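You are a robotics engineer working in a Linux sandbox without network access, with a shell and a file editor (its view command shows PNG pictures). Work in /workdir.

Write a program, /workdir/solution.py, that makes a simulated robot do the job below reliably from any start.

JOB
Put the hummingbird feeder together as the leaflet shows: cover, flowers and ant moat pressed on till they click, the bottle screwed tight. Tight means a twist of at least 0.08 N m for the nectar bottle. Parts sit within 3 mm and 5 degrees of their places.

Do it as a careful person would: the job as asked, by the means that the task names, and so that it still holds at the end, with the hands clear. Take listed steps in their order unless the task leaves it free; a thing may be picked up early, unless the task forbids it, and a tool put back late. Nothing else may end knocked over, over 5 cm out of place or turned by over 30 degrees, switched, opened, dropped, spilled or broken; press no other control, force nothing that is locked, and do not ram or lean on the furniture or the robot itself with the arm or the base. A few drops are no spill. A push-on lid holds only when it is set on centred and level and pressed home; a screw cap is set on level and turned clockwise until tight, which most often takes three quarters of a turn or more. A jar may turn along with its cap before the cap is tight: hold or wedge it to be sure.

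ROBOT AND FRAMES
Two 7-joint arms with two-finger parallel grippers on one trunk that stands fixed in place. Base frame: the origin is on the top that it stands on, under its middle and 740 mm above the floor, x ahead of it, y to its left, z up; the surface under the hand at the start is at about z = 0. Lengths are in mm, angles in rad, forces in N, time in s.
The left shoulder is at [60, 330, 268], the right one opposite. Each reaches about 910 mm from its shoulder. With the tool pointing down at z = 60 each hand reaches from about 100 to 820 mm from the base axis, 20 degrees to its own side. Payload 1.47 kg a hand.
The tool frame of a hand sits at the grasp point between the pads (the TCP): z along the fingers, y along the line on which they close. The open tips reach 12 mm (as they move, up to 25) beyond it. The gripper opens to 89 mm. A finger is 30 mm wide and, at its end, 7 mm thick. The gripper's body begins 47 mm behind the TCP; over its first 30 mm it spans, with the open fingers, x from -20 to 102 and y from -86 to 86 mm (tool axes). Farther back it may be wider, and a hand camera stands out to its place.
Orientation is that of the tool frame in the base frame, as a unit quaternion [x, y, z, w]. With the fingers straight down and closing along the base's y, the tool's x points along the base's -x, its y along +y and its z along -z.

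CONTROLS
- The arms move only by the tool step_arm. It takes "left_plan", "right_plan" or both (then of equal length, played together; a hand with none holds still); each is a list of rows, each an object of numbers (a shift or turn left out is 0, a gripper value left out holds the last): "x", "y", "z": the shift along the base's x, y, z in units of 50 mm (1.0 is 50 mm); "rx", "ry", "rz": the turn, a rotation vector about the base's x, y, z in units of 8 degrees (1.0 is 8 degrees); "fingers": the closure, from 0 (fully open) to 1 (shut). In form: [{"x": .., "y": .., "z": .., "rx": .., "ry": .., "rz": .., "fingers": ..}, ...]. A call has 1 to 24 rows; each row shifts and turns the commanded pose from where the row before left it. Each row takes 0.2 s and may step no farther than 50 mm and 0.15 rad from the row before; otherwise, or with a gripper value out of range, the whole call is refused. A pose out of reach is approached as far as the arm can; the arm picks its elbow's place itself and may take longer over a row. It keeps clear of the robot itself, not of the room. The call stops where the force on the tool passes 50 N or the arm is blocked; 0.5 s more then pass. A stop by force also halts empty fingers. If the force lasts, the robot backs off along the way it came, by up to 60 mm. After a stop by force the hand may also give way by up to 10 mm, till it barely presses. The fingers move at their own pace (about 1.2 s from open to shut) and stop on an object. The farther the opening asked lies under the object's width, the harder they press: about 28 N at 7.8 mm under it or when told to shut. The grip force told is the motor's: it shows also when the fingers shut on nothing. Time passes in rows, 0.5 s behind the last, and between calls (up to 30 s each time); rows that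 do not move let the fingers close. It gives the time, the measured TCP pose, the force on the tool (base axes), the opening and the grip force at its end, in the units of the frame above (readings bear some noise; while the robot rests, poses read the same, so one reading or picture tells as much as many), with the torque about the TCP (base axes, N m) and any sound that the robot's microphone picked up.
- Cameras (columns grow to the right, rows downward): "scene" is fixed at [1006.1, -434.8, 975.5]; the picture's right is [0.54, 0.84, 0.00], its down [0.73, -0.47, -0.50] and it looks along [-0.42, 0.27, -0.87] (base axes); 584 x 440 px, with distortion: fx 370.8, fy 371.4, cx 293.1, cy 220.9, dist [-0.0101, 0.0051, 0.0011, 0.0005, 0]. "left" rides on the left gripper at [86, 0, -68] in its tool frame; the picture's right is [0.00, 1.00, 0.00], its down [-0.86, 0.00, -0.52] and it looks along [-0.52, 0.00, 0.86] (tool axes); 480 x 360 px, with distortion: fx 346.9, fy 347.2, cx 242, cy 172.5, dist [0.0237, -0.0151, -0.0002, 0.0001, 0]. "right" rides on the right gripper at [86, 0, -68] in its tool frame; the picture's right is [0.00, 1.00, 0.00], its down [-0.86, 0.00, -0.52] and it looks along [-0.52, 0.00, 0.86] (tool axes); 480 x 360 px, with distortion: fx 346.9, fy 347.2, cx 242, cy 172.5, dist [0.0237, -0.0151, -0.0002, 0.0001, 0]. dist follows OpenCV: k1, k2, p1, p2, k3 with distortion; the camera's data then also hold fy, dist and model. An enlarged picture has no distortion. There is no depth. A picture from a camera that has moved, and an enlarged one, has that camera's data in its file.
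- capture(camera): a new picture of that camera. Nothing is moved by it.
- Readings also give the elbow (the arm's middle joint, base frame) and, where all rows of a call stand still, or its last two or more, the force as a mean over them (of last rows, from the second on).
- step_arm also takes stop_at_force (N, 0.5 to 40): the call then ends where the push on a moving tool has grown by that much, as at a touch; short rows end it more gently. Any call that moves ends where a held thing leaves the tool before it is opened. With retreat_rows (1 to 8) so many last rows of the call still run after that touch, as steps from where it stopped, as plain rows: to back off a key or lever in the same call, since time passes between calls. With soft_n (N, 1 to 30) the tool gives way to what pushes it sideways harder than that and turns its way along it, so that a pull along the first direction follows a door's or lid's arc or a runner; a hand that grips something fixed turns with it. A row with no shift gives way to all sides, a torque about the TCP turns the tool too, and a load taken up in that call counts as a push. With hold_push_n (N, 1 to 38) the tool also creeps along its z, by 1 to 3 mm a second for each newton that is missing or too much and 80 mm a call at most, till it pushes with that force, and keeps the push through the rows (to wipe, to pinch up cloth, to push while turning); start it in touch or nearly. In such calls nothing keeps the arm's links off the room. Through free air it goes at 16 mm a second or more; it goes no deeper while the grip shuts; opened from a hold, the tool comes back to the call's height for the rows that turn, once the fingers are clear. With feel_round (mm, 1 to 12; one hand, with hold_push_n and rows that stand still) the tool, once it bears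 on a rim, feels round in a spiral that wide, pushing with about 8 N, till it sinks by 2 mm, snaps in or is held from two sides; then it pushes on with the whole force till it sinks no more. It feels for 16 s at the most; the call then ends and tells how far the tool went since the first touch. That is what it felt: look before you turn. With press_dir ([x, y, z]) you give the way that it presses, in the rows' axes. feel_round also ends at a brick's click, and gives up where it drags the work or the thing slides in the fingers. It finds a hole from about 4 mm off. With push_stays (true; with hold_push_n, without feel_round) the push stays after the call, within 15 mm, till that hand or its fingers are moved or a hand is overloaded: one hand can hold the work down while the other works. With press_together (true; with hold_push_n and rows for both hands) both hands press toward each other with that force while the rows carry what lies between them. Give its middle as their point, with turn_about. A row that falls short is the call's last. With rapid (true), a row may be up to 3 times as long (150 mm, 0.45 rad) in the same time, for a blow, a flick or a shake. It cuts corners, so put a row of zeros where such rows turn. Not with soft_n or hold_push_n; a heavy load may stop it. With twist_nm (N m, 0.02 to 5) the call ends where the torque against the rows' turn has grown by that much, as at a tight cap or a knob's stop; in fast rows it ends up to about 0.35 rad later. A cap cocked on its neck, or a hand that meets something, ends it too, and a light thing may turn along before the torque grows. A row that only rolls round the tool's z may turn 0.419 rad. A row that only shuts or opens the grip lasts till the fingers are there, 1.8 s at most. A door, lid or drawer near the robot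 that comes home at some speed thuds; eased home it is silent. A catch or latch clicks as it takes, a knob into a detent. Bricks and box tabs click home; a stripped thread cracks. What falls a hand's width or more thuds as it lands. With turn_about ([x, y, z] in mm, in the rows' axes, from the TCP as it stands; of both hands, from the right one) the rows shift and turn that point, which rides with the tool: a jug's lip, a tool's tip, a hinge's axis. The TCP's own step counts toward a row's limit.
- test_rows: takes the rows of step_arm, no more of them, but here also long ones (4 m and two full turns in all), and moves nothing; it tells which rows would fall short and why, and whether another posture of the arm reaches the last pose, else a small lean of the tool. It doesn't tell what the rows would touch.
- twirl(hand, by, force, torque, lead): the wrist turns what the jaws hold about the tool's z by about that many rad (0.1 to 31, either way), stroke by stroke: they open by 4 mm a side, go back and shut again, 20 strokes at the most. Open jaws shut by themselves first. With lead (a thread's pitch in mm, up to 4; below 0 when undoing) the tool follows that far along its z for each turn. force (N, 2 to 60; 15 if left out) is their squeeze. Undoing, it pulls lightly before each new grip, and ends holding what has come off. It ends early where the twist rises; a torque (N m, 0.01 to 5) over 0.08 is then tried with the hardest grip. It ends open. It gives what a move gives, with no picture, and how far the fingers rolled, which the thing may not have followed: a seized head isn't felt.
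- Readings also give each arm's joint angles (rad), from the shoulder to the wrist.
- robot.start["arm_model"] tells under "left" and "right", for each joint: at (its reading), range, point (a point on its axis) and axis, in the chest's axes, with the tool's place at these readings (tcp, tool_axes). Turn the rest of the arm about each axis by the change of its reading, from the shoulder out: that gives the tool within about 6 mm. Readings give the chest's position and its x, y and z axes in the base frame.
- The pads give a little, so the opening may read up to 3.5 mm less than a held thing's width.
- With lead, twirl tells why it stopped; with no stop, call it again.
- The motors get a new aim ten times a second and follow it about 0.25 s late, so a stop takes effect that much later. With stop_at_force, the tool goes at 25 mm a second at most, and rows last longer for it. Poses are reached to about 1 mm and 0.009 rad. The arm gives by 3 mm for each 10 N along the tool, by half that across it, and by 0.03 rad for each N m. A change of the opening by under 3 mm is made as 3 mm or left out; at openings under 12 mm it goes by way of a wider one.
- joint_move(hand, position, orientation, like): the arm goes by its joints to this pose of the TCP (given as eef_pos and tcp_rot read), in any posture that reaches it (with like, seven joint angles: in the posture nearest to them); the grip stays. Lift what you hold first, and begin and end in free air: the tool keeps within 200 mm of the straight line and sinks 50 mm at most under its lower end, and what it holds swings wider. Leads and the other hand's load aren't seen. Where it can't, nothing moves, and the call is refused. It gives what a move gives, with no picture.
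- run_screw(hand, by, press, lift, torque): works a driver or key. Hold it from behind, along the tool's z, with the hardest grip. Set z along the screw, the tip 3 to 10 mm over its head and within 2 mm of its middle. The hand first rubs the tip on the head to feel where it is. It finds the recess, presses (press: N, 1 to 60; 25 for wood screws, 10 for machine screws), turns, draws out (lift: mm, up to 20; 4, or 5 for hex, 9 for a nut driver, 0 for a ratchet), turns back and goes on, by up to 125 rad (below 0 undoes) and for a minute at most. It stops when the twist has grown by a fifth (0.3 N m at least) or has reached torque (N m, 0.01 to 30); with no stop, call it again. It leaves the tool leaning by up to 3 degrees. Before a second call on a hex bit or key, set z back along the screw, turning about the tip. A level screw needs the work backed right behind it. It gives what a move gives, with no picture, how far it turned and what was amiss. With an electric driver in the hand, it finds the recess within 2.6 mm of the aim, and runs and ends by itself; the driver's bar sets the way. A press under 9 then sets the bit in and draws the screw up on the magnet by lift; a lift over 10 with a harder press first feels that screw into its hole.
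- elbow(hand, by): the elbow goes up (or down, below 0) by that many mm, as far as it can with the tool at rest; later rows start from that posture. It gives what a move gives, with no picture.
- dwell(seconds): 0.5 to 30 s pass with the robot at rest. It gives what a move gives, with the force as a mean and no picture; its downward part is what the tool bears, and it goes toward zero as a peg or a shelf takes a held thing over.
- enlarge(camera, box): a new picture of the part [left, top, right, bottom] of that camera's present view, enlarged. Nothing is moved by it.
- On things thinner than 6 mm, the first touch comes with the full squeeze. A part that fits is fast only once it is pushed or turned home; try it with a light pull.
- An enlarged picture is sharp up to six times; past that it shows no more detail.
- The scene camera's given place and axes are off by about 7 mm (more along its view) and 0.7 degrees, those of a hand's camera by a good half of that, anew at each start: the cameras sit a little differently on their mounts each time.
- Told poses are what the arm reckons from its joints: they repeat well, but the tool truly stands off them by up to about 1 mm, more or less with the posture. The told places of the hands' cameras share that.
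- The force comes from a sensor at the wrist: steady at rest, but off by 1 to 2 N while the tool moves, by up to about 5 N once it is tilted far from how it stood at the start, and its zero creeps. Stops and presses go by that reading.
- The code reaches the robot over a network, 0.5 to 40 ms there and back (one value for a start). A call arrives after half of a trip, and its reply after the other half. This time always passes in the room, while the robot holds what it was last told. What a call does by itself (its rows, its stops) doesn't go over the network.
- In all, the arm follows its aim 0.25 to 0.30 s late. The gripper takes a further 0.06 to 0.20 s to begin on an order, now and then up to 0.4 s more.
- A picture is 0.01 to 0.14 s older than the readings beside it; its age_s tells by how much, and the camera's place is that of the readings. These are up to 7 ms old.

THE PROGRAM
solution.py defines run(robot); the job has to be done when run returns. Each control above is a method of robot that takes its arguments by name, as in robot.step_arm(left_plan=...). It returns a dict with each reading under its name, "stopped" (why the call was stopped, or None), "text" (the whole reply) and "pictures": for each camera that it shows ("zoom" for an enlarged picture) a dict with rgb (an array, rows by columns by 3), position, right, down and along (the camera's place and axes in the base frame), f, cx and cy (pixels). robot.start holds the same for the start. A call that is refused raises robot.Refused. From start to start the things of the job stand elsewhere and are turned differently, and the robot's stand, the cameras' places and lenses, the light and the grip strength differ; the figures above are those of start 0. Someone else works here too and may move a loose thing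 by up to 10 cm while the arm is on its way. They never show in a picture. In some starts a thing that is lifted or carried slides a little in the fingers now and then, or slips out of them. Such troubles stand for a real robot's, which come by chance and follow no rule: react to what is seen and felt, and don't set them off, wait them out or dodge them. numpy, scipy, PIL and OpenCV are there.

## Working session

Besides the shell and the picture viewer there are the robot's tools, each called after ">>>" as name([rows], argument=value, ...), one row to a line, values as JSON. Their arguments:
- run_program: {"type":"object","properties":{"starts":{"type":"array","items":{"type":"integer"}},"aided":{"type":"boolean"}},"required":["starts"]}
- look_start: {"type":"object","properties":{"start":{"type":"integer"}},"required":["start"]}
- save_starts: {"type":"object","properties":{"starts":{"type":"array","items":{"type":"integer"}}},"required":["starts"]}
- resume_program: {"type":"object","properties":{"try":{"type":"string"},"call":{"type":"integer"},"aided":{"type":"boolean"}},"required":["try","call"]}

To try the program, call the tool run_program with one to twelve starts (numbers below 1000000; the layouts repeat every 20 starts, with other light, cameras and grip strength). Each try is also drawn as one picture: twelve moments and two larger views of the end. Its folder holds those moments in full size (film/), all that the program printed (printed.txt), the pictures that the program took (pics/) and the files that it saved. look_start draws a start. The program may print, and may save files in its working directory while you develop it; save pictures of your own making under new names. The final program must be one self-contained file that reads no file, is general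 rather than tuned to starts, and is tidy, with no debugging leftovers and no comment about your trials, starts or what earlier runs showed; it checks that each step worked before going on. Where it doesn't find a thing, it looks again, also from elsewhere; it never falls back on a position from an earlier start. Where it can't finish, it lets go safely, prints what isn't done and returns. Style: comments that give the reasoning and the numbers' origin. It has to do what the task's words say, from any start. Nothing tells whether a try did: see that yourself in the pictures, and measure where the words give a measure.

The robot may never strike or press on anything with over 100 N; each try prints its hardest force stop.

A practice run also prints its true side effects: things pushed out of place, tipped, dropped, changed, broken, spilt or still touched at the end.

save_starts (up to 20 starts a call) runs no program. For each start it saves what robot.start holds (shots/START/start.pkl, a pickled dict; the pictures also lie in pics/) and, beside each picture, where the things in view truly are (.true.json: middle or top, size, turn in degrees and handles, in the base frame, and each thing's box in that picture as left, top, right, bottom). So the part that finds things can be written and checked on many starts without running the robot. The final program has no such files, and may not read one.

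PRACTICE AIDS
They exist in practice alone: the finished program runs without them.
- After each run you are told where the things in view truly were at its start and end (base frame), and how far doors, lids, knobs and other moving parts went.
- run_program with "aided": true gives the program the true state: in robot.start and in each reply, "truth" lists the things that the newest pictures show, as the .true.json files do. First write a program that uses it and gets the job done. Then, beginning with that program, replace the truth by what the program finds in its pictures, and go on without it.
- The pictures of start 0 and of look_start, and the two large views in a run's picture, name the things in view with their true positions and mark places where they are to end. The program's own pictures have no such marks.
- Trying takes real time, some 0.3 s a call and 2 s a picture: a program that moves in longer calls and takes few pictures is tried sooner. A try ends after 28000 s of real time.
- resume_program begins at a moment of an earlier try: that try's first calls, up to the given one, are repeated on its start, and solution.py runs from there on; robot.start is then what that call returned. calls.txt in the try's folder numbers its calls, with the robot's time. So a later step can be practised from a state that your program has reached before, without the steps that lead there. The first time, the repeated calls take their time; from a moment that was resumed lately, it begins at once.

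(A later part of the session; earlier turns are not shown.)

```bash
cd /workdir && cat src/30_view.py src/32_shapes.py src/33_kinds.py src/34_fit.py
```

```text
# ---------------------------------------------------------------- pictures

# A hand camera's nominal place and axes (right, down, along) in its tool frame.
CAMERA_MOUNT = vec(86.6, 0, -67.5), turn(-0.5437 * Y) @ turn(np.pi / 2 * Z)
NO_CORRECTION = np.zeros(3), np.eye(3)


def told_pose(picture):
    axes = np.c_[picture['right'], picture['down'], picture['along']]
    return np.array(picture['position'], float), Rotation.from_matrix(axes).as_matrix()


def outline_of(pixels):
    """Indices of the convex hull's corners, clockwise on the screen."""
    return cv2.convexHull(pixels.astype('f4'), returnPoints=False)[:, 0]


def fill(mask, pixels):
    cv2.fillConvexPoly(mask, np.round(np.clip(pixels[outline_of(pixels)], -3e4, 3e4)).astype('i4'), 1)


class View:
    """One picture, freed of distortion, with the robot as it stood. The scene camera has no hand."""

    def __init__(self, picture, balls, hand=None, correction=NO_CORRECTION, mount=NO_CORRECTION, width=OPEN):
        self.hand, self.balls, self.width, self.colours = hand, balls, width, {}
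        self.far = np.inf  # the distance of what it was taken for; nothing behind that can hide it
        self.told = told_pose(picture)
        self.tool = compose(self.told, invert(mount))
        self.at, self.axes = compose(self.told, correction)
        self.focal = vec(picture['f'], picture.get('fy', picture['f']))
        self.middle = vec(picture['cx'], picture['cy'])
        self.rgb = np.asarray(picture['rgb'], 'u1')
        self.size = np.array(self.rgb.shape[1::-1])
        if np.any(picture.get('dist', 0)):
            maps = cv2.initUndistortRectifyMap(self.lens(), np.array(picture['dist'], float), None,
                                               self.lens(), tuple(self.size), cv2.CV_32FC1)
            self.rgb = cv2.remap(self.rgb, *maps, cv2.INTER_CUBIC, borderMode=cv2.BORDER_REPLICATE)

    def lens(self):
        return np.vstack([np.c_[np.diag(self.focal), self.middle], Z])

    def depth(self, points):
        return (points - self.at) @ self.axes[:, 2]

    def project(self, points):
        local = (points - self.at) @ self.axes
        return local[..., :2] / np.maximum(local[..., 2:], 5) * self.focal + self.middle

    def rays(self, pixels):
        flat = (np.asarray(pixels) - self.middle) / self.focal
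        return np.concatenate([flat, np.ones(flat.shape[:-1] + (1,))], -1) @ self.axes.T

    def ground(self, pixels, height):
        rays = self.rays(pixels)
        return self.at + rays * (height - self.at[2]) / np.minimum(rays[..., 2:], -0.02)

    def pixels_per_mm(self, point):
        return self.focal[0] / max(self.depth(point), 20)

    def sample(self, image, pixels):
        pixels = pixels.astype('f4')
        return cv2.remap(image, pixels[..., 0], pixels[..., 1], cv2.INTER_LINEAR, borderMode=cv2.BORDER_REPLICATE)

    def shows(self, points, margin=3):
        """Whether points lie in the picture and off the robot."""
        pixels = self.project(points)
        inside = ((pixels >= margin) & (pixels < self.size - 1 - margin)).all(-1)
        column, row = np.moveaxis(np.where(inside[..., None], np.round(pixels), 0).astype(int), -1, 0)
        return inside & (self.robot_mask[row, column] == 0)

    @cached_property
    def robot_mask(self):
        """Where the robot may be. The camera's own fingers are drawn exactly, the rest as balls."""
        mask = np.zeros(self.rgb.shape[:2], 'u1')
        for piece in fingers_shape(self.width).pieces if self.hand else ():
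            fill(mask, self.project(self.tool[0] + piece @ self.tool[1].T))
        grow = 2 * int(0.7 * self.pixels_per_mm(self.tool[0])) + 3
        mask = cv2.dilate(mask, np.ones((grow, grow), 'u1'))
        balls = [MAST_BALLS] + [self.balls[hand][:8 if hand == self.hand else None] for hand in HANDS]
        for *centre, radius in np.vstack(balls):
            if radius + 10 < self.depth(centre) < self.far + radius / 2:
                ring = circle(radius, 0, 12) @ swing(Z, centre - self.at).T
                fill(mask, self.project(centre + ring))
        return mask

    @cached_property
    def logs(self):
        """Log colours, in which a colour cast is a mere offset. The 12 tames the grain in the dark."""
        return np.log(cv2.GaussianBlur(self.rgb.astype('f4'), (0, 0), 0.8) + 12)

    @cached_property
    def unbleached(self):
        """Near zero where all three channels are almost full, so that pale tints are lost."""
        return np.clip((250 - np.exp(self.logs.min(-1))) / 50, 0.02, 1) ** 2

    def tints(self, logs):
        """Magenta against green, and green against blue, both zero on the grey that prevails."""
        mix = np.array([[1, 0], [-2, 1], [1, -1]], 'f4')
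        grey = (np.abs(self.logs @ mix) < (0.2, 0.35)).all(-1) & (self.logs[..., 1] > np.log(60))
        tints = logs @ mix
        return np.moveaxis(tints - (np.median(tints[grey], axis=0) if grey.sum() > 500 else 0), -1, 0)

    def yellowness(self):
        """Strong light bleaches yellow to the tint of wood. So the camera's squeeze of the
        highlights is undone, and brightness counts too, by weights that part the two best."""
        logs = self.logs - np.log(277 - np.exp(self.logs))
        magenta, yellow = self.tints(logs)
        return np.minimum(1.2 * yellow - 1.05 * magenta + 0.7 * logs[..., 1] - 1.3, 2 * yellow - 0.3)

    def colour(self, name):
        """How much each pixel looks like a colour, from 0 to 1. The divisors are what the palest,
        gleaming spots of a thing of that colour still reach."""
        if name not in self.colours:
            magenta, yellow = self.tints(self.logs)
            light = self.logs.max(-1)
            dark = np.percentile(light, 80) - light
            self.colours[name] = np.clip({
                'dark': lambda: dark / 3,
                'red': lambda: magenta / 0.6,
                'yellow': self.yellowness,
                'pink': lambda: magenta / 0.12 * (magenta < 0.7) * (yellow > -0.2) * (dark < 1),
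                'wood': lambda: (magenta + 2 * yellow - 0.1) / 0.3 * (magenta < 0.1),
                'grey': lambda: (np.abs(magenta) < 0.12) * (np.abs(yellow) < 0.2) * 1.0,
            }[name](), 0, 1).astype('f4')
        return self.colours[name]

    def hide(self, shape, pose, margin=1.5, before=None):
        """Takes what a thing covers out of the picture: all of it, or its pieces before a point."""
        for piece in shape.screens:
            points = pose[0] + piece @ pose[1].T
            middle = points.mean(0)
            if self.depth(middle) > 20 and (before is None or (
                    points[:, 2].max() > before[2] + 3 and (middle - before)[:2] @ (self.at - before)[:2] > 0)):
                fill(self.robot_mask, self.project(points + margin * unit(points - middle)))


# ---------------------------------------------------------------- the parts' shapes

def circle(radius, z, count=48):
    angles = around(count)
    return np.c_[radius * np.cos(angles), radius * np.sin(angles), np.full(count, float(z))]


def lathe(profile, count=48):
    """The corner points of a convex body of revolution, from (radius, height) pairs."""
    return np.vstack([circle(radius, z, count) for radius, z in profile])


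def slab(half_width, y_range, end, corner):
    """A finger's plate: 45 mm long up to its end, where the corners are rounded."""
    rim = [(half_width - corner * (1 - np.cos(a)), end - corner * (1 - np.sin(a)))
           for a in np.linspace(0, np.pi / 2, 4)] + [(half_width, end - 45)]
    return np.array([(side * x, y, z) for x, z in rim for side in (-1, 1) for y in y_range])


def plank(start, end):
    """A length of the drying board, which is 70 mm wide and 12 mm thick."""
    return np.array(list(product(np.linspace(start, end, 12), (-35, 35), (0, 12))))


def hoop(inner, outer, low, high):
    """A ring as 24 convex lengths."""
    corners = np.stack([circle(radius, z, 24) for radius in (inner, outer) for z in (low, high)], 1)
    return list(np.concatenate([corners, np.roll(corners, 1, 0)], 1))


class Shape:
    """A thing as convex pieces, in a frame at its foot with z up as it sits in the feeder.

    Holes are dark discs that face up, each with the pieces that can hide it. Stripes are thin red
    circles. Wires take room, but hardly show. Of an open thing, screens are what is opaque, and the
    window is the two rims of the opening that one sees through."""

    def __init__(self, colour, pieces, holes=(), stripes=(), wires=(), screens=(), window=()):
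        self.colour, self.pieces, self.holes, self.stripes = colour, pieces, holes, stripes
        self.window = window
        self.solids = pieces + list(wires)
        self.screens = screens or self.solids
        self.points = np.vstack(self.solids)
        self.centre = Z * (self.points[:, 2].min() + self.points[:, 2].max()) / 2
        self.size = 2 * np.linalg.norm(self.points - self.centre, axis=1).max()

    def middle(self, pose):
        return pose[0] + pose[1] @ self.centre

    def lowest(self, pose):
        return float(pose[0][2] + (self.points @ pose[1][2]).min())

    def standing(self, rotation, at, floor=0.0):
        """The pose with this rotation whose middle is over a place and that touches the floor."""
        pose = at - rotation @ self.centre, rotation
        return shifted(pose, (floor - self.lowest(pose)) * Z)

    def columns(self, pose):
        """Upright columns (x, y, radius, top) that hold the shape: a row of them for each piece."""
        columns = []
        for piece in self.solids:
            points = pose[0] + piece @ pose[1].T
            middle, (long, wide), angle = cv2.minAreaRect(points[:, :2].astype('f4'))
            along = heading(np.radians(angle + 90 * (wide > long)))[:2]
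            half, radius = abs(long - wide) / 2, min(long, wide) / 2
            columns += [(*(middle + along * step), radius, points[:, 2].max())
                        for step in np.linspace(-half, half, 1 + round(4 * half / max(radius, 4)))]
        return np.array(columns)

    @cached_property
    def balls(self):
        """Small balls spread over the outline, to stand for the thing while it is carried."""
        radius, chosen = 1 + self.size / 30, [self.points[0]]
        apart = np.linalg.norm(self.points - chosen[0], axis=1)
        while apart.max() > 4.5 * radius:
            chosen.append(self.points[apart.argmax()])
            apart = np.minimum(apart, np.linalg.norm(self.points - chosen[-1], axis=1))
        chosen = np.array(chosen)
        return np.c_[chosen - radius * unit(chosen - self.centre), np.full(len(chosen), radius)]


def fingers_shape(width):
    """Both fingers in the tool frame: rubber pad, steel plate and the block behind it."""
    tip, half = tip_reach(width), width / 2
    return Shape('dark', [piece * vec(1, side, 1) for side in (-1, 1) for piece in (
        slab(14.6, (half, half + 1.9), tip - 0.7, 2.6), slab(15.8, (half + 1.9, half + 7), tip + 0.3, 3.3),
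        slab(7.1, (half + 7, half + 14.4), tip - 9.2, 2))])


# All sizes were measured by fitting these shapes to close-ups from many sides.
PORTS = [42.9 * heading(a) for a in around(4)]
PETALS = [8.4 * heading(a) for a in around(5)]
BASIN = Shape('red', [lathe([(49, 0), (64.3, 14), (64.3, 18.4)]), lathe([(58.85, 18), (58.85, 38.4)])])
RING = Shape('dark', [lathe([(87.6, 9.2), (90, 11.5), (90, 15.9), (87.6, 18.2)], 72),
                      lathe([(64.5, 0), (64.5, 11)])],
             screens=hoop(83, 90, 9.5, 18) + hoop(60, 64.5, 0, 11))
# The hand's camera sees too little of a held ring's outline to tell its tilt from that alone.
HELD_RING = Shape('dark', RING.pieces, window=(circle(60.9, 0, 72), circle(60.9, 11, 72)))
COVER = Shape('red', [lathe([(63.05, 0), (63.05, 13)]), lathe([(19, 13), (19, 30)], 24)]
              + [port + lathe([(9.5, 13), (9.5, 24)], 16) for port in PORTS],
              holes=[(circle(13.95, 28.55), ())] + [(port + circle(4.8, 22.9, 24), (1,)) for port in PORTS])
FLOWER = Shape('yellow', [lathe([(3.9, 0), (4.65, 1), (4.65, 9)], 16),
                          lathe([(7.25, 11), (7.25, 21.3), (5, 24.7)], 20)]
               + [petal + lathe([(7.05, 9.1), (7.05, 11.1)], 24) for petal in PETALS],
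               holes=[(circle(1.78, 24.7, 16), ())])
BOTTLE = Shape('pink', [lathe([(13.75, 0), (13.75, 20)], 24),
                        lathe([(13.75, 20), (27, 40), (27, 101), (20, 106.5)]),
                        lathe([(20, 106.5), (20, 118.8), (19, 120)], 32)],
               stripes=[circle(27.1, z) for z in (55.2, 70.2, 85.2)])
MOAT = Shape('red', [lathe([(23.9, 0), (23.9, 15.8)]), lathe([(26.95, 15.8), (26.95, 35.9)])],
             wires=[lathe([(10, 36), (10, 50), (4, 56)], 12)])
SOCKETS = np.array([x * X for x in (-46, 16, 78, 140)])
BOARD = Shape('wood', [plank(-172.5, 172.5), lathe([(9, 12), (9, 55)], 16) - 129 * X]
              + [socket + lathe([(11, 12), (11, 24)], 16) for socket in SOCKETS],
              holes=[(socket + circle(4.8, 23, 16), ()) for socket in SOCKETS],
              wires=[plank(-172.5, -156), plank(156, 172.5)])  # so that columns fill its corners


# ---------------------------------------------------------------- what is known of each kind of part

@dataclass(eq=False)
class Grip:
    """A way to hold a part: tool poses in the part's frame that differ by a turn about its axis."""
    poses: list
    width: float  # what the jaws read on the part
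    opening: float  # to come and go with
    cost: float
    seats: bool = True  # whether the part can be put into the feeder so

    def on(self, pose):
        """The tool's poses on a part. Being round, a lying one counts as rolled to x upward."""
        at, rotation = pose
        if lying(pose):
            rotation = leaning(tilt_of(pose), [azimuth(-rotation[:, 2])])[0]
        return [compose((at, rotation), each) for each in self.poses]


def side_grips(width, opening, low, tilts, radius=0.0, deeper=0.0, short=None, best=0.0, cost=0.0,
               seats=True, yaws=24):
    """Jaws that close square to the part's axis, at a radius from it. The fingers' lowest corner is
    at height low and short of the axis. A tilt above zero leans them with the camera underneath."""
    grips = []
    for tilt in tilts:
        along = np.sin(tilt) * X - np.cos(tilt) * Z
        # The more the fingers lean, the nearer to the axis their lowest corner has to come.
        before = max(15 * (1 - abs(tilt) / 0.7), -4) if short is None else short
        tips = vec(np.sign(tilt) * (15 * abs(np.cos(tilt)) - before), radius, low + 15 * abs(np.sin(tilt)))
        pose = tips + (deeper - tip_reach(width)) * along, np.c_[np.cross(Y, along), Y, along]
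        poses = [compose((np.zeros(3), turn(yaw * Z)), pose) for yaw in around(yaws)]
        grips.append(Grip(poses, width, opening, cost + 1.5 * abs(tilt - best), seats))
    return grips


def edge_grips():
    """Only the fingers' edge on a flower's bud, 3 to 5 mm of it: for one that stands by an arm."""
    return [grip for tilt, low, short in ((0.25, 10.8, 22), (0.35, 11.6, 17), (0.5, 11.9, 12))
            for grip in side_grips(13.8, 21, low, both_ways(tilt), short=short, cost=4, seats=False, yaws=48)]


def port_grips():
    """Jaws on one of the cover's ports, which reach it 40 mm farther off than those on its boss."""
    grip, = side_grips(19, 30, 14.5, [-1.1], cost=4, seats=False)
    return [replace(grip, poses=[shifted(pose, port) for port in PORTS for pose in grip.poses])]


def petal_grips():
    """Jaws across a flower's two side petals. They pass outside all of it, so the fingers may come
    from any side of that line: straight down on it as it lies, or aslant to turn it over."""
    grips = []
    for angle, cost in ((1.53, 0.0), (0.72, 1.0), (2.16, 1.0)):
        along = vec(-np.sin(angle), 0, -np.cos(angle))
        at = vec(2.6, 0, 10.1) + (4.5 - tip_reach(29.3)) * along
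        grips += [Grip([(at, np.c_[np.cross(side, along), side, along])], 29.3, 41, cost, False) for side in (Y, -Y)]
    return grips


def rough_grips(tilt):
    """Jaws round all of a flower that lies at a tilt, at any heading: to get it out of a corner.
    For the tightest corners the fingers lean far over, or take it with their edge."""
    table = invert(FLOWER.standing(leaning(tilt, [0])[0], np.zeros(3)))
    grips = (side_grips(28, 41, 2.5, [0] + both_ways(0.45, 0.85, 1.2), cost=4, seats=False)
             + side_grips(28, 37, 2.5, both_ways(0.25), short=21, cost=6, seats=False))
    return [replace(grip, poses=[compose(table, pose) for pose in grip.poses]) for grip in grips]


def leaning(tilt, yaws):
    """Rotations that tip a part over by tilt, its x axis upward, toward each of the yaws."""
    return [turn(yaw * Z) @ turn(-tilt * Y) for yaw in yaws]


def both_ways(*tilts):
    return [side * tilt for tilt in tilts for side in (1, -1)]


@dataclass(eq=False)
class Kind:
    name: str
    shape: Shape
    pattern: list  # how it looks from above, as bands for TopView.places
    rests: list  # for each way in which it can lie, its rotations at several yaws
    grips: list = ()
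    lay: tuple = (0.0,)  # the tilts at which it is handier than as it lay, the best first
    back: float = 55.0  # how far the fingers draw back to be clear of it
    seat: float = 0.0  # the height of its foot in the finished feeder
    entry: float = 0.0  # how far above its seat it first meets the feeder
    loose: float = 0.0  # how far above its seat it stops till it is pressed or screwed
    tamp: tuple = ()  # the opening and the height at which the finger tips can bear on its top
    snags: list = ()  # columns on it that the fingers must miss
    half: float = 0.0  # half the length of its pattern's middle line
    tries: int = 3  # how many of the best-covering yaws are worth a fit
    enough: float = 0.55  # the share of its contour that shows that it is there


UPRIGHT = [[np.eye(3)]]
# A flower stands on either end, or lies on its petals and its stem (41 degrees) or bud (124).
FLOWER_RESTS = [[rotation @ turn(roll * Z) for rotation in leaning(tilt, around(yaws)) for roll in around(15)[:3]]
                for tilt, yaws in ((0, 1), (0.72, 16), (2.16, 16), (np.pi, 1))]
DISC = [('red', 0, 55, 1), ('red', 70, 82, -1)]
KINDS = {kind.name: kind for kind in (
    # Seen from above, only the dark hole in its middle tells the cover from the basin.
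    Kind('basin', BASIN, DISC + [('dark', 0, 11, -0.3)], UPRIGHT,
         side_grips(5.5, 22, 23, [0] + both_ways(0.35, 0.6), radius=57.5)),
    Kind('ring', RING, [('dark', 80, 91, 1), ('dark', 100, 112, -1), ('dark', 20, 50, -1)], UPRIGHT,
         side_grips(8, 19, 7, [0] + both_ways(0.35, 0.6), radius=86.5), seat=18.4, entry=20,
         snags=[(*r * heading(a)[:2], 3, 16) for a in around(6) for r in (68, 74, 80)]),
    Kind('cover', COVER, DISC, [leaning(0, around(24)[:6])],
         side_grips(38.8, 50, 15, (0, 0.4, -0.4, -0.7, -1.0)) + port_grips(),
         seat=30, entry=8.5, loose=2.3, tamp=(20, 30), tries=6,
         snags=[(0, 0, 19, 30)] + [(*port[:2], 9.5, 24) for port in PORTS]),
    Kind('flower', FLOWER, [('yellow', 0, 11, 1), ('yellow', 20, 30, -0.7)], FLOWER_RESTS,
         side_grips(13.8, 25, 13.2, [0] + both_ways(0.25, 0.5, 0.75), best=0.25)
         + side_grips(13.8, 21, 16, [0] + both_ways(0.5), best=0.25, cost=1)
         + side_grips(13.8, 21, 13.2, both_ways(1.1), cost=3, seats=False)
         + edge_grips() + petal_grips() + rough_grips(0.72) + rough_grips(2.16),
         lay=(0, 0.9), seat=45, entry=9, loose=1.5, tamp=(0, 24.7), enough=0.65),
    # The bottle goes in only with the camera on the neck's side, where it sees neck and boss.
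    Kind('bottle', BOTTLE, [('pink', 0, 22, 1), ('pink', 36, 46, -1)], 
         [leaning(np.pi / 2 + lean, around(20)) for lean in (0, 0.2, -0.2)],
         side_grips(53.6, 72, 52, (0.8, 1.05), deeper=3)
         + side_grips(53.6, 72, 52, both_ways(np.pi / 2, 1.2, 1.95, 2.3), deeper=3, seats=False)
         + side_grips(27.5, 38, -12, both_ways(np.pi / 2, 1.95, 2.3), deeper=3, cost=4, seats=False)
         + side_grips(53.6, 64, 78, both_ways(np.pi / 2, 1.2, 0.8, 0.5), deeper=3, cost=4, seats=False),
         lay=(), back=85, seat=44.5, entry=15.5, loose=8.5, half=25, tries=4, enough=0.6),
    # From far under a held moat the camera would not see the feeder.
    Kind('moat', MOAT, [('red', 0, 24, 1), ('red', 36, 48, -1)], UPRIGHT + [leaning(np.pi / 2, around(12))],
         side_grips(54.5, 70, 17, (0, -0.4, 0.4, -0.8, -1.1), best=-0.1)
         + side_grips(54.5, 70, 17, (0.8, 1.1), seats=False),
         seat=152, entry=12.5, loose=1.5, tamp=(0, 56)),
    Kind('board', BOARD, [('wood', 0, 32, 1), ('wood', 42, 56, -1)], UPRIGHT, half=137),
)}


# ---------------------------------------------------------------- fitting shapes to pictures

def edge_normals(corners):
    along = unit(np.roll(corners, -1, 0) - corners)
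    return along[:, ::-1] * (1, -1)


def outside_by(corners, pixels):
    """How many pixels each point lies outside a convex outline; below zero inside."""
    normals = edge_normals(corners)
    return (pixels @ normals.T - (corners * normals).sum(1)).max(1)


def contour(shape, pose, view, spacing):
    """Points on the lines that the shape shows from this camera, about spacing pixels apart.

    Returns their places in the shape's frame, the lines' normals in the picture (pointing off the
    shape's colour), and each one's kind: 0 outline, 1 hole, 2 stripe."""
    camera = (view.at - pose[0]) @ pose[1]

    def traced(points, step):
        places = pose[0] + points @ pose[1].T
        depths = view.depth(places)[:, None]
        ahead = depths[:, 0] >= min(30, depths.max())
        # Divided by its depth, a point moves evenly along a line in the picture.
        ends = np.c_[np.c_[points, np.ones(len(points))] / np.maximum(depths, 5), view.project(places)][ahead]
        hull = outline_of(ends[:, 4:])
        corners, ends = ends[hull, 4:], ends[np.r_[hull, hull[0]]]
        run = np.r_[0, np.cumsum(np.linalg.norm(np.diff(ends[:, 4:], axis=0), axis=1) + 1e-6)]
        stops = np.interp(np.arange(step / 2, run[-1] + step / 2, step), run, np.arange(len(run)))
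        side = np.minimum(stops.astype(int), len(hull) - 1)
        samples = ends[side] + (ends[side + 1] - ends[side]) * (stops - side)[:, None]
        return corners, samples[:, :3] / samples[:, 3:4], samples[:, 4:], edge_normals(corners)[side]

    found = []

    def keep(trace, wanted, sign, kind):
        found.append(np.c_[trace[1], sign * trace[3], np.full(len(trace[1]), kind)][wanted])

    def clear_of(trace, others):
        clear = [outside_by(other[0], trace[2]) > 0.5 for other in others if len(other[0]) > 2]
        return np.all(clear + [np.ones(len(trace[2]), bool)], 0)

    pieces = [traced(piece, spacing) for piece in shape.pieces]
    for trace in pieces:
        keep(trace, clear_of(trace, [other for other in pieces if other is not trace]), 1, 0)
    for points, hiders in shape.holes:
        if unit(camera - points[0])[2] > 0.2:
            trace = traced(points, spacing / 3)
            keep(trace, clear_of(trace, [pieces[i] for i in hiders]), -1, 1)
    rims = [traced(rim, spacing) for rim in shape.window]
    for trace, other_rim in zip(rims, rims[::-1]):
        keep(trace, ~clear_of(trace, [other_rim]), -1, 0)
    for points in shape.stripes:
        trace = traced(points, spacing)
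        keep(trace, (unit(trace[1] * (1, 1, 0)) * unit(camera - trace[1])).sum(1) > 0.25, 1, 2)
    found = np.vstack(found)
    return found[:, :3], found[:, 3:5], found[:, 5]


def matches(shape, pose, view, reach, colour):
    """Looks up to reach mm to both sides of the shape's contour for the picture's own lines.

    Returns the contour points that the picture can show, for each the normal of the plane through
    the camera and the line that was found, and how clear that line is, from 0 to 1."""
    scale = view.pixels_per_mm(pose[0] + pose[1] @ shape.centre)
    local, normals, kinds = contour(shape, pose, view, np.clip(shape.size * scale / 45, 2, 8))
    points = pose[0] + local @ pose[1].T
    shown = view.shows(points)
    if shown.sum() < 8:
        return np.zeros((0, 3)), np.zeros((0, 3)), np.zeros(0)
    local, normals, kinds, pixels = local[shown], normals[shown], kinds[shown], view.project(points[shown])
    half = int(max(reach * scale, 2)) + 1
    steps = np.arange(-half - 4, half + 5)
    across = pixels[:, None] + steps[:, None] * normals[:, None]
    logs, tint = view.sample(view.logs, across), view.sample(colour, across)
    middle = np.arange(4, len(steps) - 4)
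    # An edge is a change of colour; it counts fully where the part's own colour ends there.
    linear = np.exp(logs / 2)
    change = np.linalg.norm(linear[:, middle + 1] - linear[:, middle - 1], axis=-1)
    fall = logs[:, middle - 3] - logs[:, middle + 3]
    if shape.colour == 'dark':
        ending = np.clip(-2 * fall.min(-1), 0, 1)  # a ratio, which also holds in deep shade
    else:
        ending = np.maximum(tint[:, middle - 3] - tint[:, middle + 3], (kinds[:, None] == 1) * fall.max(-1)).clip(0, 1)
    clear = np.tanh(change / 0.8) * (0.15 + 0.85 * np.tanh(ending / 0.4))
    # A stripe is a narrow dip in the green.
    dip = np.clip(np.minimum(logs[:, middle - 4, 1], logs[:, middle + 4, 1]) - logs[:, middle, 1], 0, None)
    change = np.where(kinds[:, None] == 2, dip, change)
    clear = np.where(kinds[:, None] == 2, np.tanh(dip / 0.2), clear)
    padded = np.pad(change, ((0, 0), (1, 1)), constant_values=np.inf)
    peaks = (change >= padded[:, :-2]) & (change >= padded[:, 2:])
    best = np.argmax(peaks * clear * np.exp(-0.5 * (steps[middle] / half) ** 2), 1).clip(1, len(middle) - 2)
    each = np.arange(len(best))
    before, top, after = (change[each, best + i] for i in (-1, 0, 1))
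    offset = steps[middle][best] + np.clip((after - before) / (2 * (2 * top - before - after) + 1e-6), -1, 1)
    hits = pixels + offset[:, None] * normals
    planes = unit(np.cross(view.rays(hits), view.rays(hits + normals[:, ::-1] * (1, -1))))
    return local, planes, (peaks * clear)[each, best]


def fit(shape, pose, views, slack, reaches=(8, 5, 3, 2, 1.2), frame=np.eye(3)):
    """Moves a shape from a first guess till its contour lies on the lines in the views.

    slack: how far the guess may be off, as three shifts and three turns in the axes of frame.
    Returns the pose and the share of the contour that the worst of the views bears out."""
    colours = [view.colour(shape.colour) for view in views]
    (start, first_rotation), rotation = pose, pose[1]
    centre = first = start + rotation @ shape.centre
    hold = np.kron(np.eye(2), frame.T) / np.array(slack, float)[:, None]
    for reach in reaches:
        found = [matches(shape, (centre - rotation @ shape.centre, rotation), view, reach, colour)
                 for view, colour in zip(views, colours)]
        local, planes, clear = (np.concatenate(column) for column in zip(*found))
        which = np.repeat(np.arange(len(views)), [len(each[0]) for each in found])
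        cameras = np.array([view.at for view in views])[which]
        pixel = np.array([1 / view.pixels_per_mm(centre) for view in views])[which]
        for narrowing in (0.6, 0.3, 0.2, 0.2):
            arms = (local - shape.centre) @ rotation.T
            misses = (planes * (centre + arms - cameras)).sum(1)
            spread = np.maximum(reach * narrowing, 0.7 * pixel)
            # Neighbouring points share their errors, so together they weigh as about 30 would.
            weights = clear / (1 + (misses / spread) ** 2) ** 2 / spread ** 2 * 30 * len(views) / max(len(local), 30)
            slopes = np.c_[planes, np.cross(arms, planes)]
            moved = hold @ np.r_[centre - first, turn_between(first_rotation, rotation)]
            step = np.linalg.solve(slopes.T * weights @ slopes + hold.T @ hold,
                                   -slopes.T @ (weights * misses) - hold.T @ moved)
            centre, rotation = centre + step[:3], turn(step[3:]) @ rotation
    borne = np.minimum(clear / 0.5, 1) * (np.abs(misses) < 0.35 + shape.size / 300 + pixel)
    share = min(borne[which == i].sum() / max((which == i).sum(), 25) for i in range(len(views)))
    return (centre - rotation @ shape.centre, rotation), float(share)
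```

```bash
cd /workdir && cat src/36_find.py
```

```text
# ---------------------------------------------------------------- finding things on the table

REACHED = (-330, -930), (1030, 930)  # the corners of all that the arms can get at
CELL = 20.0


def stereo_points(first, second):
    """Points in the room from two views side by side, wherever both show the same marking."""
    right = unit(second.at - first.at)
    along = unit(first.axes[:, 2] - first.axes[:, 2] @ right * right)
    span, focal = 96, first.focal[0]  # 96 px of disparity reach as near as 220 mm
    columns, rows = np.meshgrid(np.arange(-span, first.size[0]), np.arange(first.size[1]))
    rays = (along + (columns[..., None] - first.middle[0]) / focal * right
            + (rows[..., None] - first.middle[1]) / focal * np.cross(along, right))
    greys = [view.sample(view.logs.mean(-1), view.project(view.at + 500 * rays)) for view in (first, second)]
    matcher = cv2.StereoSGBM_create(0, span, 7, 200, 1200, 1, 0, 15, 80, 1)
    shift = matcher.compute(*(np.clip((grey - 2.4) * 80, 0, 255).astype('u1') for grey in greys)) / 16
    slopes = [cv2.Sobel(grey, cv2.CV_32F, 1, 0) / 8 for grey in
              (greys[0], first.sample(greys[1], np.dstack([columns + span - shift, rows])))]
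    both, one, two = (cv2.blur(a * b, (7, 7)) for a, b in (slopes, slopes[:1] * 2, slopes[1:] * 2))
    good = (shift > 5) & (np.abs(slopes[0]) > 0.03) & (both > 0.9 * np.sqrt(np.abs(one * two)))
    points = first.at + rays[good] * focal * length(second.at - first.at) / shift[good, None]
    return points[first.shows(points, 6) & second.shows(points, 6)]


def leaflet_corners(points):
    """The corners of the sloping plane that holds most of the tall points, from the table up."""
    points = points[:: max(1, len(points) // 4000)]
    random, best = np.random.default_rng(0), np.zeros(len(points), bool)
    for _ in range(300 if len(points) > 300 else 0):
        first = points[random.integers(len(points))]
        near = np.linalg.norm(points - first, axis=1) < 300
        normal = unit(np.cross(*(random.choice(points[near], 2) - first)))
        on_it = near & (np.abs((points - first) @ normal) < 7)
        if 0.25 < abs(normal[2]) < 0.93 and on_it.sum() > best.sum() and points[on_it, 2].std() > 15:
            best = on_it
    if not best.any():
        return None
    for _ in range(2):
        middle = points[best].mean(0)
        normal = np.linalg.svd(points[best] - middle, full_matrices=False)[2][2]
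        best = (np.abs((points - middle) @ normal) < 8) & (np.linalg.norm(points - middle, axis=1) < 300)
    across = unit(np.cross(Z, normal))
    up = np.cross(normal, across)
    # The print ends about 12 mm short of the card's edges.
    left, right = np.percentile((points[best] - middle) @ across, (0.5, 99.5)) + (-15, 15)
    top = np.percentile((points[best] - middle) @ up, 99.5) + 20
    return np.array([middle + a * across + b * up for a, b in
                     ((left, -middle[2] / up[2]), (right, -middle[2] / up[2]), (right, top), (left, top))])


def leaflet_columns(corners):
    """Columns under the card and under its stand, which reaches 25 mm past the upper edge."""
    across, up = corners[1] - corners[0], corners[3] - corners[0]
    wide, deep, radius = length(across), length(up[:2]), 14
    return np.array([(*(corners[0] + across * a / wide + up * b / deep)[:2], radius, up[2] * min(b + 6, deep) / deep)
                     for a in np.linspace(radius - 3, wide - radius + 3, int(wide / 18))
                     for b in np.arange(radius - 3, deep + 25 - radius / 2, 16)])


def cell_columns(points):
    """Columns over the cells that hold many points and have such neighbours: no chance matches."""
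    cells, which, counts = np.unique(np.round(points[:, :2] / CELL), axis=0, return_inverse=True, return_counts=True)
    columns = np.array([(*cells[i] * CELL, CELL * 0.7, np.sort(points[which.ravel() == i, 2])[-6] + 10)
                        for i in np.flatnonzero(counts >= 15)]).reshape(-1, 4)
    alike = (np.abs(columns[:, None] - columns) < (1.5 * CELL, 1.5 * CELL, 1, 90)).all(-1)
    return columns[alike.sum(1) >= 3]


def tall_things(pairs):
    """The leaflet's corners, if it was seen, and columns for it and for all else that is tall."""
    points = np.vstack([stereo_points(*pair) for pair in pairs])
    points = points[(points[:, 2] > TALL) & ((points[:, :2] > REACHED[0]) & (points[:, :2] < REACHED[1])).all(1)]
    robot = np.vstack([MAST_BALLS] + [pairs[0][0].balls[hand][:5] for hand in HANDS])
    points = points[ball_gaps(points[:, None], 0, robot) > 45]
    corners = leaflet_corners(points)
    if corners is None:
        return None, cell_columns(points)
    card = leaflet_columns(corners)
    rest = cell_columns(points)
    beside = np.linalg.norm(rest[:, None, :2] - card[:, :2], axis=-1).min(1, initial=99) > 2 * CELL
    return corners, np.vstack([card, rest[beside]])


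def dark_lines(dark):
    """Of a map of darkness with pixels of about 4 mm, what is narrow: not the floor or a shadow."""
    return np.minimum(cv2.morphologyEx(dark, cv2.MORPH_TOPHAT, np.ones((11, 11), 'u1')) / 0.1, 1)


class TopView:
    """Views straightened onto a plane at about the parts' height and blended into one map."""

    STEP = 4.0

    def __init__(self, views, leaflet, low, high, height=18.0):
        x, y = np.meshgrid(*(np.arange(a, b, self.STEP) for a, b in zip(low, high)))
        self.points = np.dstack([x, y, np.full(x.shape, height)])
        self.views, self.weights, self.maps = views, [], {}
        for view in views:
            printed = np.zeros(view.rgb.shape[:2], 'u1')
            if leaflet is not None:
                # The leaflet's pictures show the same parts. Only what is before the camera is drawn.
                steps = np.linspace(0, 1, 30)[:, None]
                rim = np.vstack([a + steps * (b - a) for a, b in zip(leaflet, np.roll(leaflet, 1, 0))])
                if (view.depth(rim) > 30).sum() > 3:
                    fill(printed, view.project(rim[view.depth(rim) > 30]))
            seen = view.shows(self.points) & (view.sample(printed, view.project(self.points)) == 0)
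            self.weights.append((seen * (500 / np.linalg.norm(self.points - view.at, axis=-1)) ** 4).astype('f4'))
        self.seen = (sum(self.weights) > 0.05 * min(np.max(self.weights), 1)).astype('f4')

    def blend(self, colour):
        if colour not in self.maps:
            total, weights = 0, 1e-9
            for view, weight in zip(self.views, self.weights):
                pixels = view.project(self.points)
                if colour in ('pink', 'wood'):
                    weight = weight * view.sample(view.unbleached, pixels)
                total, weights = total + weight * view.sample(view.colour(colour), pixels), weights + weight
            image = (total / weights * self.seen).astype('f4')
            self.maps[colour] = dark_lines(image) if colour == 'dark' else image
        return self.maps[colour]

    def vouch_for(self, place, radius):
        """Lets the surroundings of a place count as table, whatever their colour."""
        near = np.linalg.norm((self.points - place)[..., :2], axis=-1) < radius
        self.maps['grey'] = np.maximum(self.blend('grey'), near * self.seen)

    def band(self, image, inner, outer, least_seen, half=0.0, angle=0.0):
        """Round each place, the mean of an image between two distances from a line 2 half long.
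        Where less than the least share of that band was seen, the unseen counts as zero."""
        steps = np.arange(-int((half + outer) / self.STEP), int((half + outer) / self.STEP) + 1) * self.STEP
        u, v = turn(-angle * Z)[:2, :2] @ np.reshape(np.meshgrid(steps, steps), (2, -1))
        distance = np.hypot(np.maximum(np.abs(u) - half, 0), v).reshape(len(steps), -1)
        kernel = ((distance >= inner) & (distance <= outer)).astype('f4')
        total, seen = (cv2.filter2D(each, -1, kernel / kernel.sum(), borderType=cv2.BORDER_CONSTANT)
                       for each in (image, self.seen))
        return total / np.maximum(seen, least_seen)

    def places(self, bands, half=0.0):
        """The spots (score, place, angle) that best match a pattern of bands (colour, inner and
        outer radius, weight), best first. Only those with grey round them are on this table."""
        angles = around(2 + 2 * int(half / 4))[:1 + int(half / 4)]
        scores = np.array([sum(weight * self.band(self.blend(colour), inner, outer, 0.6 if weight > 0 else 0.2, half, angle)
                               for colour, inner, outer, weight in bands) for angle in angles])
        size = bands[0][2]
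        best = scores.max(0) * np.clip(self.band(self.blend('grey'), size + 15, size + 60, 0.33) / 0.45, 0, 1)
        spots = []
        while best.max() > 0.12 and len(spots) < 8:
            at = np.unravel_index(best.argmax(), best.shape)
            spots.append((float(best[at]), self.points[at], angles[scores[(slice(None), *at)].argmax()]))
            best[np.linalg.norm(self.points - self.points[at], axis=-1) < 2 * size + half] = 0
        return spots


def silhouette_guesses(shape, rests, view, near, within):
    """Slides the shape's silhouette in each resting pose over the picture, up to within mm from a
    place. Returns the poses where they cover most of the colour and least else, best first."""
    shrink = min(1.0, 48 / (shape.size * view.pixels_per_mm(near)))
    colour, hidden = (cv2.resize(image, None, fx=shrink, fy=shrink, interpolation=cv2.INTER_AREA)
                      for image in (view.colour(shape.colour), view.robot_mask))
    gain = np.where(hidden, -0.1, (dark_lines(colour) if shape.colour == 'dark' else colour) - 0.5).astype('f4')
    pixel, slide, half = view.project(near), int(within * view.pixels_per_mm(near) * shrink) + 1, 34
    corner = np.round(pixel * shrink) - half - slide
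    window = cv2.warpAffine(gain, np.c_[np.eye(2), -corner], (2 * (half + slide) + 1,) * 2, borderValue=-0.2)
    guesses = []
    for rest in rests:
        height = shape.middle(rest)[2]
        at = view.ground(pixel, height) - rest[1] @ shape.centre
        stamp = np.zeros((2 * half + 1,) * 2, 'u1')
        for piece in shape.screens:
            fill(stamp, (view.project(at + piece @ rest[1].T) - pixel) * shrink + half)
        scores = cv2.matchTemplate(window, stamp.astype('f4'), cv2.TM_CCORR)
        _, score, _, best = cv2.minMaxLoc(scores)
        centre = view.ground((corner + best + half + 0.5) / shrink - 0.5, height)
        guesses.append((score, (centre - rest[1] @ shape.centre, rest[1])))
    return [pose for _, pose in sorted(guesses, key=lambda guess: -guess[0])]


def tilt_of(pose):
    return angle_between(pose[1][:, 2], Z)


def lying(pose):
    """Whether a part is on its side, where it can have rolled to any angle."""
    return abs(pose[1][2, 2]) < 0.95


def measure(shape, guess, view, floors):
    """Fits a thing that lies about. floors(place) gives the heights that it can lie on there.

    One picture tells distance and a slight tilt poorly. So the thing is taken to rest on a floor
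    as guessed, unless it fits clearly better leaning, or even lying on something unknown."""
    loose, share = fit(shape, guess, [view], (8, 8, 3, 0.12, 0.12, 0.3))
    found = [(loose, share - 0.2)]
    starts = [(guess, guess[1], 0.003, 0.0), (loose, loose[1], 0.03, 0.1)]
    if length(shape.middle(loose) - shape.middle(guess)) > 4:
        starts.append((loose, guess[1], 0.003, 0.0))
    for near, rotation, lean, doubt in starts:
        middle = shape.middle(near)
        for floor in floors(middle):
            height = shape.middle(shape.standing(rotation, middle, floor))[2]
            start = shape.standing(rotation, view.ground(view.project(middle), height), floor)
            pose, share = fit(shape, start, [view], (8, 8, 0.4, 0.3 if lying(start) else lean, lean, 0.3),
                              frame=turn(azimuth(rotation[:, 2]) * Z))
            found.append((pose, share - doubt))
    return best_of((pose, share - 0.3 * (shape.lowest(pose) < -3)) for pose, share in found)


def measure_held(shape, guess, view):
    """Fits a held thing, in the tool frame. It counts as slid only if that fits well and clearly
    better: among the fingers' edges and shadows a poor fit is found almost anywhere."""
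    def fitted(start, slack, reaches):
        pose, share = fit(shape, compose(view.tool, start), [view], slack, reaches, view.tool[1])
        return compose(invert(view.tool), pose), share

    firm = fitted(guess, (1.5, 0.5, 1.5, 0.005, 0.02, 0.02), (3, 2, 1.2))
    if firm[1] > 0.93:
        return firm
    pads = (tip_reach(view.width) - 10) * Z
    # It can turn about the line on which the jaws close. Held by a thin wall, it can also droop.
    turns = [turn(by * axis) for by in both_ways(0.15, 0.35) for axis in [Y] + [X] * (view.width < 12)]
    slides = [(5 * way, np.eye(3)) for way in (0 * X, X, -X, Z, -Z)]
    slides += [(pads - rotation @ pads, rotation) for rotation in turns]
    slack = 4, 1, 4, 0.03, 0.15, 0.05
    slid = max((fitted(compose(slide, guess), slack, (8, 5, 3, 2, 1.2)) for slide in slides),
               key=lambda found: found[1] - min(length(shape.middle(found[0]) - shape.middle(guess)), 10) / 100)
    return slid if slid[1] > max(firm[1] + 0.07, 0.83) else firm


def outline_points(shape, pose, view):
    return pose[0] + contour(shape, pose, view, 4)[0] @ pose[1].T


def shown_share(shape, pose, view):
    return view.shows(outline_points(shape, pose, view)).mean()


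def recognise(kind, view, near, floors, within):
    """The pose and share of the best fit to a part that lies within some mm of a place. A fit that
    is mostly hidden counts for less, as a few stray edges would bear it out. So does one that is
    farther off, which may be a neighbour."""
    guesses = []
    for rests in kind.rests:
        poses = [kind.shape.standing(rest, near, floors(near)[0]) for rest in rests]
        guesses += silhouette_guesses(kind.shape, poses, view, near, within)[:kind.tries]

    def judged(guess):
        pose, share = measure(kind.shape, guess, view, floors)
        off = length((kind.shape.middle(pose) - near)[:2])
        return pose, share * min(1, shown_share(kind.shape, pose, view) / 0.6) - max(off - 10, 0) / 500

    best = best_of(map(judged, guesses))
    if kind.shape.stripes:  # they look the same end for end
        flipped = 2 * np.vstack(kind.shape.stripes).mean(0), turn(np.pi * X)
        best = best_of([best, judged(compose(best[0], flipped))])
    return best


def spokes_turned(pose, view):
    """The ring's pose with its x axis along one of its six spokes, which the outline doesn't show."""
    points = pose[0] + circle(74, 11, 180) @ pose[1].T
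    light = view.sample(view.logs.max(-1), view.project(points)[None])[0]
    thin = np.clip(np.minimum(np.roll(light, 3), np.roll(light, -3)) - light, 0, 0.3) * view.shows(points)
    return pose[0], pose[1] @ turn(np.angle(thin @ np.exp(6j * around(180))) / 6 * Z)
```

```bash
cd /workdir && cat src/40_rig.py
```

```text
# ---------------------------------------------------------------- moving and looking

# In transit the hand stays over all that may lie on the table unseen.
UNSEEN = np.array([[0, 0, 5000, 45.0]])


def other(hand):
    return 'left' if hand == 'right' else 'right'


def outward(hand):
    return np.sign(SHOULDER[hand][1])


def from_shoulder(hand, places):
    return np.linalg.norm((places - SHOULDER[hand])[..., :2], axis=-1)


def camera_pose(at, along):
    """The tool pose that puts its camera at a place, looking along a way, with the picture level."""
    along = unit(along)
    right = unit(np.cross(Z, along))
    return compose((at, np.c_[right, np.cross(along, right), along]), invert(CAMERA_MOUNT))


def drawn_back(pose, by):
    return shifted(pose, -by * pose[1][:, 2])


class Rig:
    """The robot with its latest readings and what is known to be in its way. One arm works at a
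    time; the other waits, folded up high."""

    def __init__(self, robot):
        self.robot, self.now, self.parked = robot, dict(robot.start), set()
        self.clicked = False  # whether a click was heard since a part was last brought to its seat
        self.fits = 0  # how many push fits hold, by their sounds: they snap home and pop apart
        self.zero = {hand: np.zeros(3) for hand in HANDS}  # what the force sensors read untouched
        self.correction = {hand: NO_CORRECTION for hand in HANDS}
        self.calibration = {hand: 0.0 for hand in HANDS}
        self.mount = {hand: compose(invert(self.pose(hand)), told_pose(robot.start['pictures'][hand]))
                      for hand in HANDS}
        self.load = {hand: NO_BALLS for hand in HANDS}
        self.waiting = {hand: self.balls(hand)[:5] for hand in HANDS}  # each arm as last parked
        self.trail = {hand: [] for hand in HANDS}  # both ends of each leg since the arm was parked
        self.barred = {hand: [] for hand in HANDS}  # postures in which it met something unknown
        self.obstacles = {}
        # No wall stands within these discs (x, y, radius): round the mast, round the arms' feet,
        # which need this room to turn, round the hands as they started and straight ahead.
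        self.free = [(0, 0, 125), (480, 0, 250)]
        for hand in HANDS:
            self.free += [(*SHOULDER[hand][:2], 190), (*self.pose(hand)[0][:2], 120), (400, 300 * outward(hand), 200)]

    def call(self, control, **arguments):
        reply = getattr(self.robot, control)(**arguments)
        self.now.update(reply)
        heard = str(reply.get('heard'))
        self.clicked |= 'snap' in heard
        self.fits += heard.count('snap') - heard.count('pop')
        return reply

    def pose(self, hand):
        return np.array(self.now[hand + '_eef_pos']), Rotation.from_quat(self.now[hand + '_tcp_rot']).as_matrix()

    def joints(self, hand):
        return np.array(self.now[hand + '_joint angles'])

    def width(self, hand):
        return self.now[hand + '_gripper_width']

    def twist(self, hand):
        return self.now[hand + '_wrist_torque'][2]

    def force(self, hand):
        return self.now[hand + '_force'] - self.zero[hand]

    def force_at_rest(self, hand):
        self.call('dwell', seconds=0.5)
        return self.force(hand)

    def tare(self, hand):
        self.zero[hand] += self.force_at_rest(hand)

    def balls(self, hand):
        (at, rotation), load = self.pose(hand), self.load[hand]
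        return np.vstack([robot_balls(hand, self.joints(hand), self.width(hand)),
                          np.c_[at + load[:, :3] @ rotation.T, load[:, 3]]])

    def columns(self, without=()):
        return np.vstack([NO_BALLS] + [each for thing, each in self.obstacles.items() if thing not in without])

    def space(self, hand, width=None, without=(), extra=NO_BALLS, loaded=True, planning=False):
        """The room for one arm. For planning, the other arm counts as parked."""
        columns = np.vstack([extra, self.columns(without)])
        second = self.waiting[other(hand)] if planning else self.balls(other(hand))
        fixed = np.vstack([MAST_BALLS, second])
        return Space(hand, self.width(hand) if width is None else width, columns, fixed,
                     np.array(self.free, float), self.load[hand] if loaded else NO_BALLS, self.barred[hand])

    def free_hands(self, place):
        """The empty hands, first the one that is handier for a place or is at work already."""
        return sorted((hand for hand in HANDS if not len(self.load[hand])), key=lambda hand: (
            max(abs(from_shoulder(hand, place) - 420), 130) + 100 * (hand in self.parked)))

    def use(self, hand):
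        self.park(other(hand))
        self.parked.discard(hand)

    def park(self, hand, best=0.9):
        """Folds an arm up, if it can be turned outward by the best angle."""
        if hand not in self.parked:
            options = list(product((0.9, 0.45, 0.0), around(6)))
            ways = [[(SHOULDER[hand] + 210 * heading(out * outward(hand)) + 290 * Z, turn(yaw * Z) @ DOWN)]
                    for out, yaw in options]
            try:
                self.reach(hand, ways, np.array([2 * abs(out - best) for out, _ in options]))
            except NoWay:
                if not self.trail[hand]:
                    raise
                self.retrace(hand)
                return self.park(hand, best)
            self.parked.add(hand)
            self.waiting[hand], self.trail[hand] = self.balls(hand), []

    def retrace(self, hand):
        """Backs out of a tight corner along the last two legs, which were free on the way in."""
        earlier, last = self.trail[hand][:-4], self.trail[hand][-4:]
        for joints in last[::-1]:
            self.leg(hand, joints)
        self.trail[hand] = earlier

    def reach(self, hand, ways, extra_costs=0.0, space=None, least_gap=0.0):
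        """Travels to the first pose of the cheapest of the ways and returns that way's index."""
        costs, joints = (space or self.space(hand)).postures(ways, self.joints(hand), least_gap)
        costs = costs + extra_costs
        order = [int(i) for i in np.argsort(costs) if np.isfinite(costs[i])]
        for count, spare, search in ((4, 12, False), (1, 12, True), (4, 5, False), (3, 3, True)):
            for i in order[:count]:
                legs = self.space(hand, extra=UNSEEN).path(self.joints(hand), joints[i],
                                                           self.trail[hand][-10:], spare, search)
                if legs and all(self.leg(hand, each) for each in legs):
                    return i
        raise NoWay(f'the {hand} hand finds no way there')

    def leg(self, hand, joints, splits=3):
        """Goes to a posture along the straight line in joint space. False if that is refused."""
        start = self.joints(hand)
        if not bulges(hand, start, joints):
            with suppress(self.robot.Refused):
                stopped = self.joint_move(hand, joints)
                if stopped and 'left the tool' not in stopped:
                    self.barred[hand].append(self.joints(hand))
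                    self.joint_move(hand, start)
                if stopped:
                    raise Failed(f'the {hand} arm was stopped: {stopped}')
                self.trail[hand] += [start, joints]
                return True
        return splits > 0 and all(self.leg(hand, end, splits - 1) for end in ((start + joints) / 2, joints))

    def joint_move(self, hand, joints):
        position, rotation = tool_at(hand, joints)
        return self.call('joint_move', hand=hand, position=position.tolist(), like=joints.tolist(),
                         orientation=Rotation.from_matrix(rotation).as_quat().tolist())['stopped']

    def step(self, hand, rows, **options):
        """Plays rows and says why they were stopped, if they were."""
        return self.call('step_arm', **{hand + '_plan': rows}, **options)['stopped']

    def rows(self, hand, pose):
        at, rotation = self.pose(hand)
        shift, spin = pose[0] - at, turn_between(rotation, pose[1])
        count = int(np.ceil(max(length(shift) / 30, length(spin) / 0.12, 1)))
        values = np.r_[shift / 50, np.degrees(spin) / 8] / count
        return [dict(zip(('x', 'y', 'z', 'rx', 'ry', 'rz'), values.tolist()))] * min(count, 24)

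    def line(self, hand, pose):
        stopped = self.step(hand, self.rows(hand, pose))
        if 'left the tool' in str(stopped):  # no obstacle; the opening tells what is still held
            stopped = self.step(hand, self.rows(hand, pose))
        if stopped:
            raise Failed(f'the {hand} arm was stopped: {stopped}')

    def shift(self, hand, by):
        self.line(hand, shifted(self.pose(hand), by))

    def feel(self, hand, pose, force=3.5):
        """Goes straight to a pose unless it touches something. Returns how far short it ended."""
        self.step(hand, self.rows(hand, pose), stop_at_force=force)
        return length(pose[0] - self.pose(hand)[0])

    def push(self, hand, force):
        """Bears straight down with a force, which lasts till the next move."""
        self.step(hand, [{}] * 2, hold_push_n=force, press_dir=[0, 0, -1])

    def roll(self, hand, angle, step, **options):
        """Turns the hand about the upright, clockwise from above, in rows of at most step rad."""
        count = min(int(abs(angle) / step) + 1, 24)
        return self.step(hand, [{'rz': -np.degrees(np.clip(angle / count, -step, step)) / 8}] * count, **options)

    def spin(self, hand):
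        """The last joint's angle, counted clockwise from above when the fingers point down."""
        return self.joints(hand)[6] * SENSE[hand][6]

    def free_roll(self, hand, without):
        """The least and the most spin to which the hand can roll from where it is."""
        spins = np.linspace(-2.9, 2.9, 59)
        joints = np.tile(self.joints(hand), (len(spins), 1))
        joints[:, 6] = spins * SENSE[hand][6]
        blocked = spins[self.space(hand, without=without).gaps(joints).min(0) < 3]
        first = blocked[blocked < self.spin(hand)].max(initial=-3.0) + 0.1
        last = blocked[blocked >= self.spin(hand)].min(initial=3.0) - 0.1
        if last - first < 1.9:
            raise NoWay(f'the {hand} hand has no room to turn')
        return first, last

    def fingers(self, hand, width):
        self.step(hand, [{'fingers': float(np.clip(1 - width / OPEN, 0, 1))}])

    def view_of(self, hand, picture):
        balls = {each: self.balls(each) for each in HANDS}
        if hand not in HANDS:
            return View(picture, balls)
        return View(picture, balls, hand, self.correction[hand], self.mount[hand], self.width(hand))

    def capture(self, camera):
        return self.view_of(camera, self.call('capture', camera=camera)['pictures'][camera])

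    def enlarge(self, hand, box):
        return self.view_of(hand, self.call('enlarge', camera=hand, box=[float(b) for b in box])['pictures']['zoom'])

    def close_up(self, hand, point, size):
        """An enlarged picture, at least size mm wide and high, round a point."""
        picture = self.robot.start['pictures'][hand]
        at, axes = compose(compose(self.pose(hand), self.mount[hand]), self.correction[hand])
        x, y, depth = (point - at) @ axes
        high, wide = picture['rgb'].shape[:2]
        half = vec(wide, high) / 2 * np.clip(picture['f'] * size / max(depth, 1) / high, 1 / 6, 1)
        middle = vec(picture['cx'], picture['cy']) + picture['f'] * vec(x, y) / max(depth, 1)
        middle = np.clip(middle, half, vec(wide, high) - half)
        view = self.enlarge(hand, np.r_[middle - half, middle + half])
        view.far = depth
        return view

    def calibrate(self, hand):
        """Finds how the camera truly sits from where it shows the open fingers, which stand in the
        picture's lower corners. Before a dark background it is tried again at the next stop."""
        if self.calibration[hand] > 0.9 or self.width(hand) < OPEN - 2:
            return
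        views = [self.enlarge(hand, box) for box in ((0, 210, 200, 360), (280, 210, 480, 360))]
        for view in views:
            view.robot_mask[:] = 0
        tool, camera = views[0].tool, (views[0].at, views[0].axes)
        # The camera may sit 10 mm off, but the fit only holds on to edges within about 3 mm.
        steps = (0, 4, -4, 8, -8)
        for off in sorted((vec(right, 0, along) for right in steps for along in steps), key=length):
            seen, share = fit(fingers_shape(self.width(hand)), shifted(tool, camera[1] @ off), views,
                              (4, 4, 4, 0.005, 0.005, 0.005), (7, 5, 3, 2, 1, 0.6), tool[1])
            if share > self.calibration[hand]:
                self.calibration[hand] = share
                self.correction[hand] = compose(invert(views[0].told), compose(tool, compose(invert(seen), camera)))
            if share > 0.9:
                return

    def aim(self, hand, point, distance, spread, shunned=()):
        """Puts the camera at a distance from a point, with a free sight of all within spread mm of
        it, and if it can not from the shunned directions."""
        sides = np.array([heading(yaw) * np.cos(up) + Z * np.sin(up) for yaw in around(12) for up in (1.3, 1.05, 0.8, 0.55)])
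        space = self.space(hand)
        steps = np.linspace(0.3, 0.9, 9)
        sight = point + distance * steps[:, None] * sides[:, None]
        widths = spread * (1 - steps)
        robot = np.vstack([space.fixed, self.balls(hand)[:5]])
        blocked = -np.minimum(space.room_gaps(sight, widths).min((0, 2)), ball_gaps(sight, widths, robot))
        costs = 2 * np.abs(np.arcsin(sides[:, 2]) - 1.05) + 0.15 * np.clip(blocked, 0, 40)
        for side in shunned:
            costs += 1.5 * (sides @ side > 0.85)
        return sides[self.reach(hand, [[camera_pose(point + side * distance, -side)] for side in sides], costs, least_gap=12)]
```

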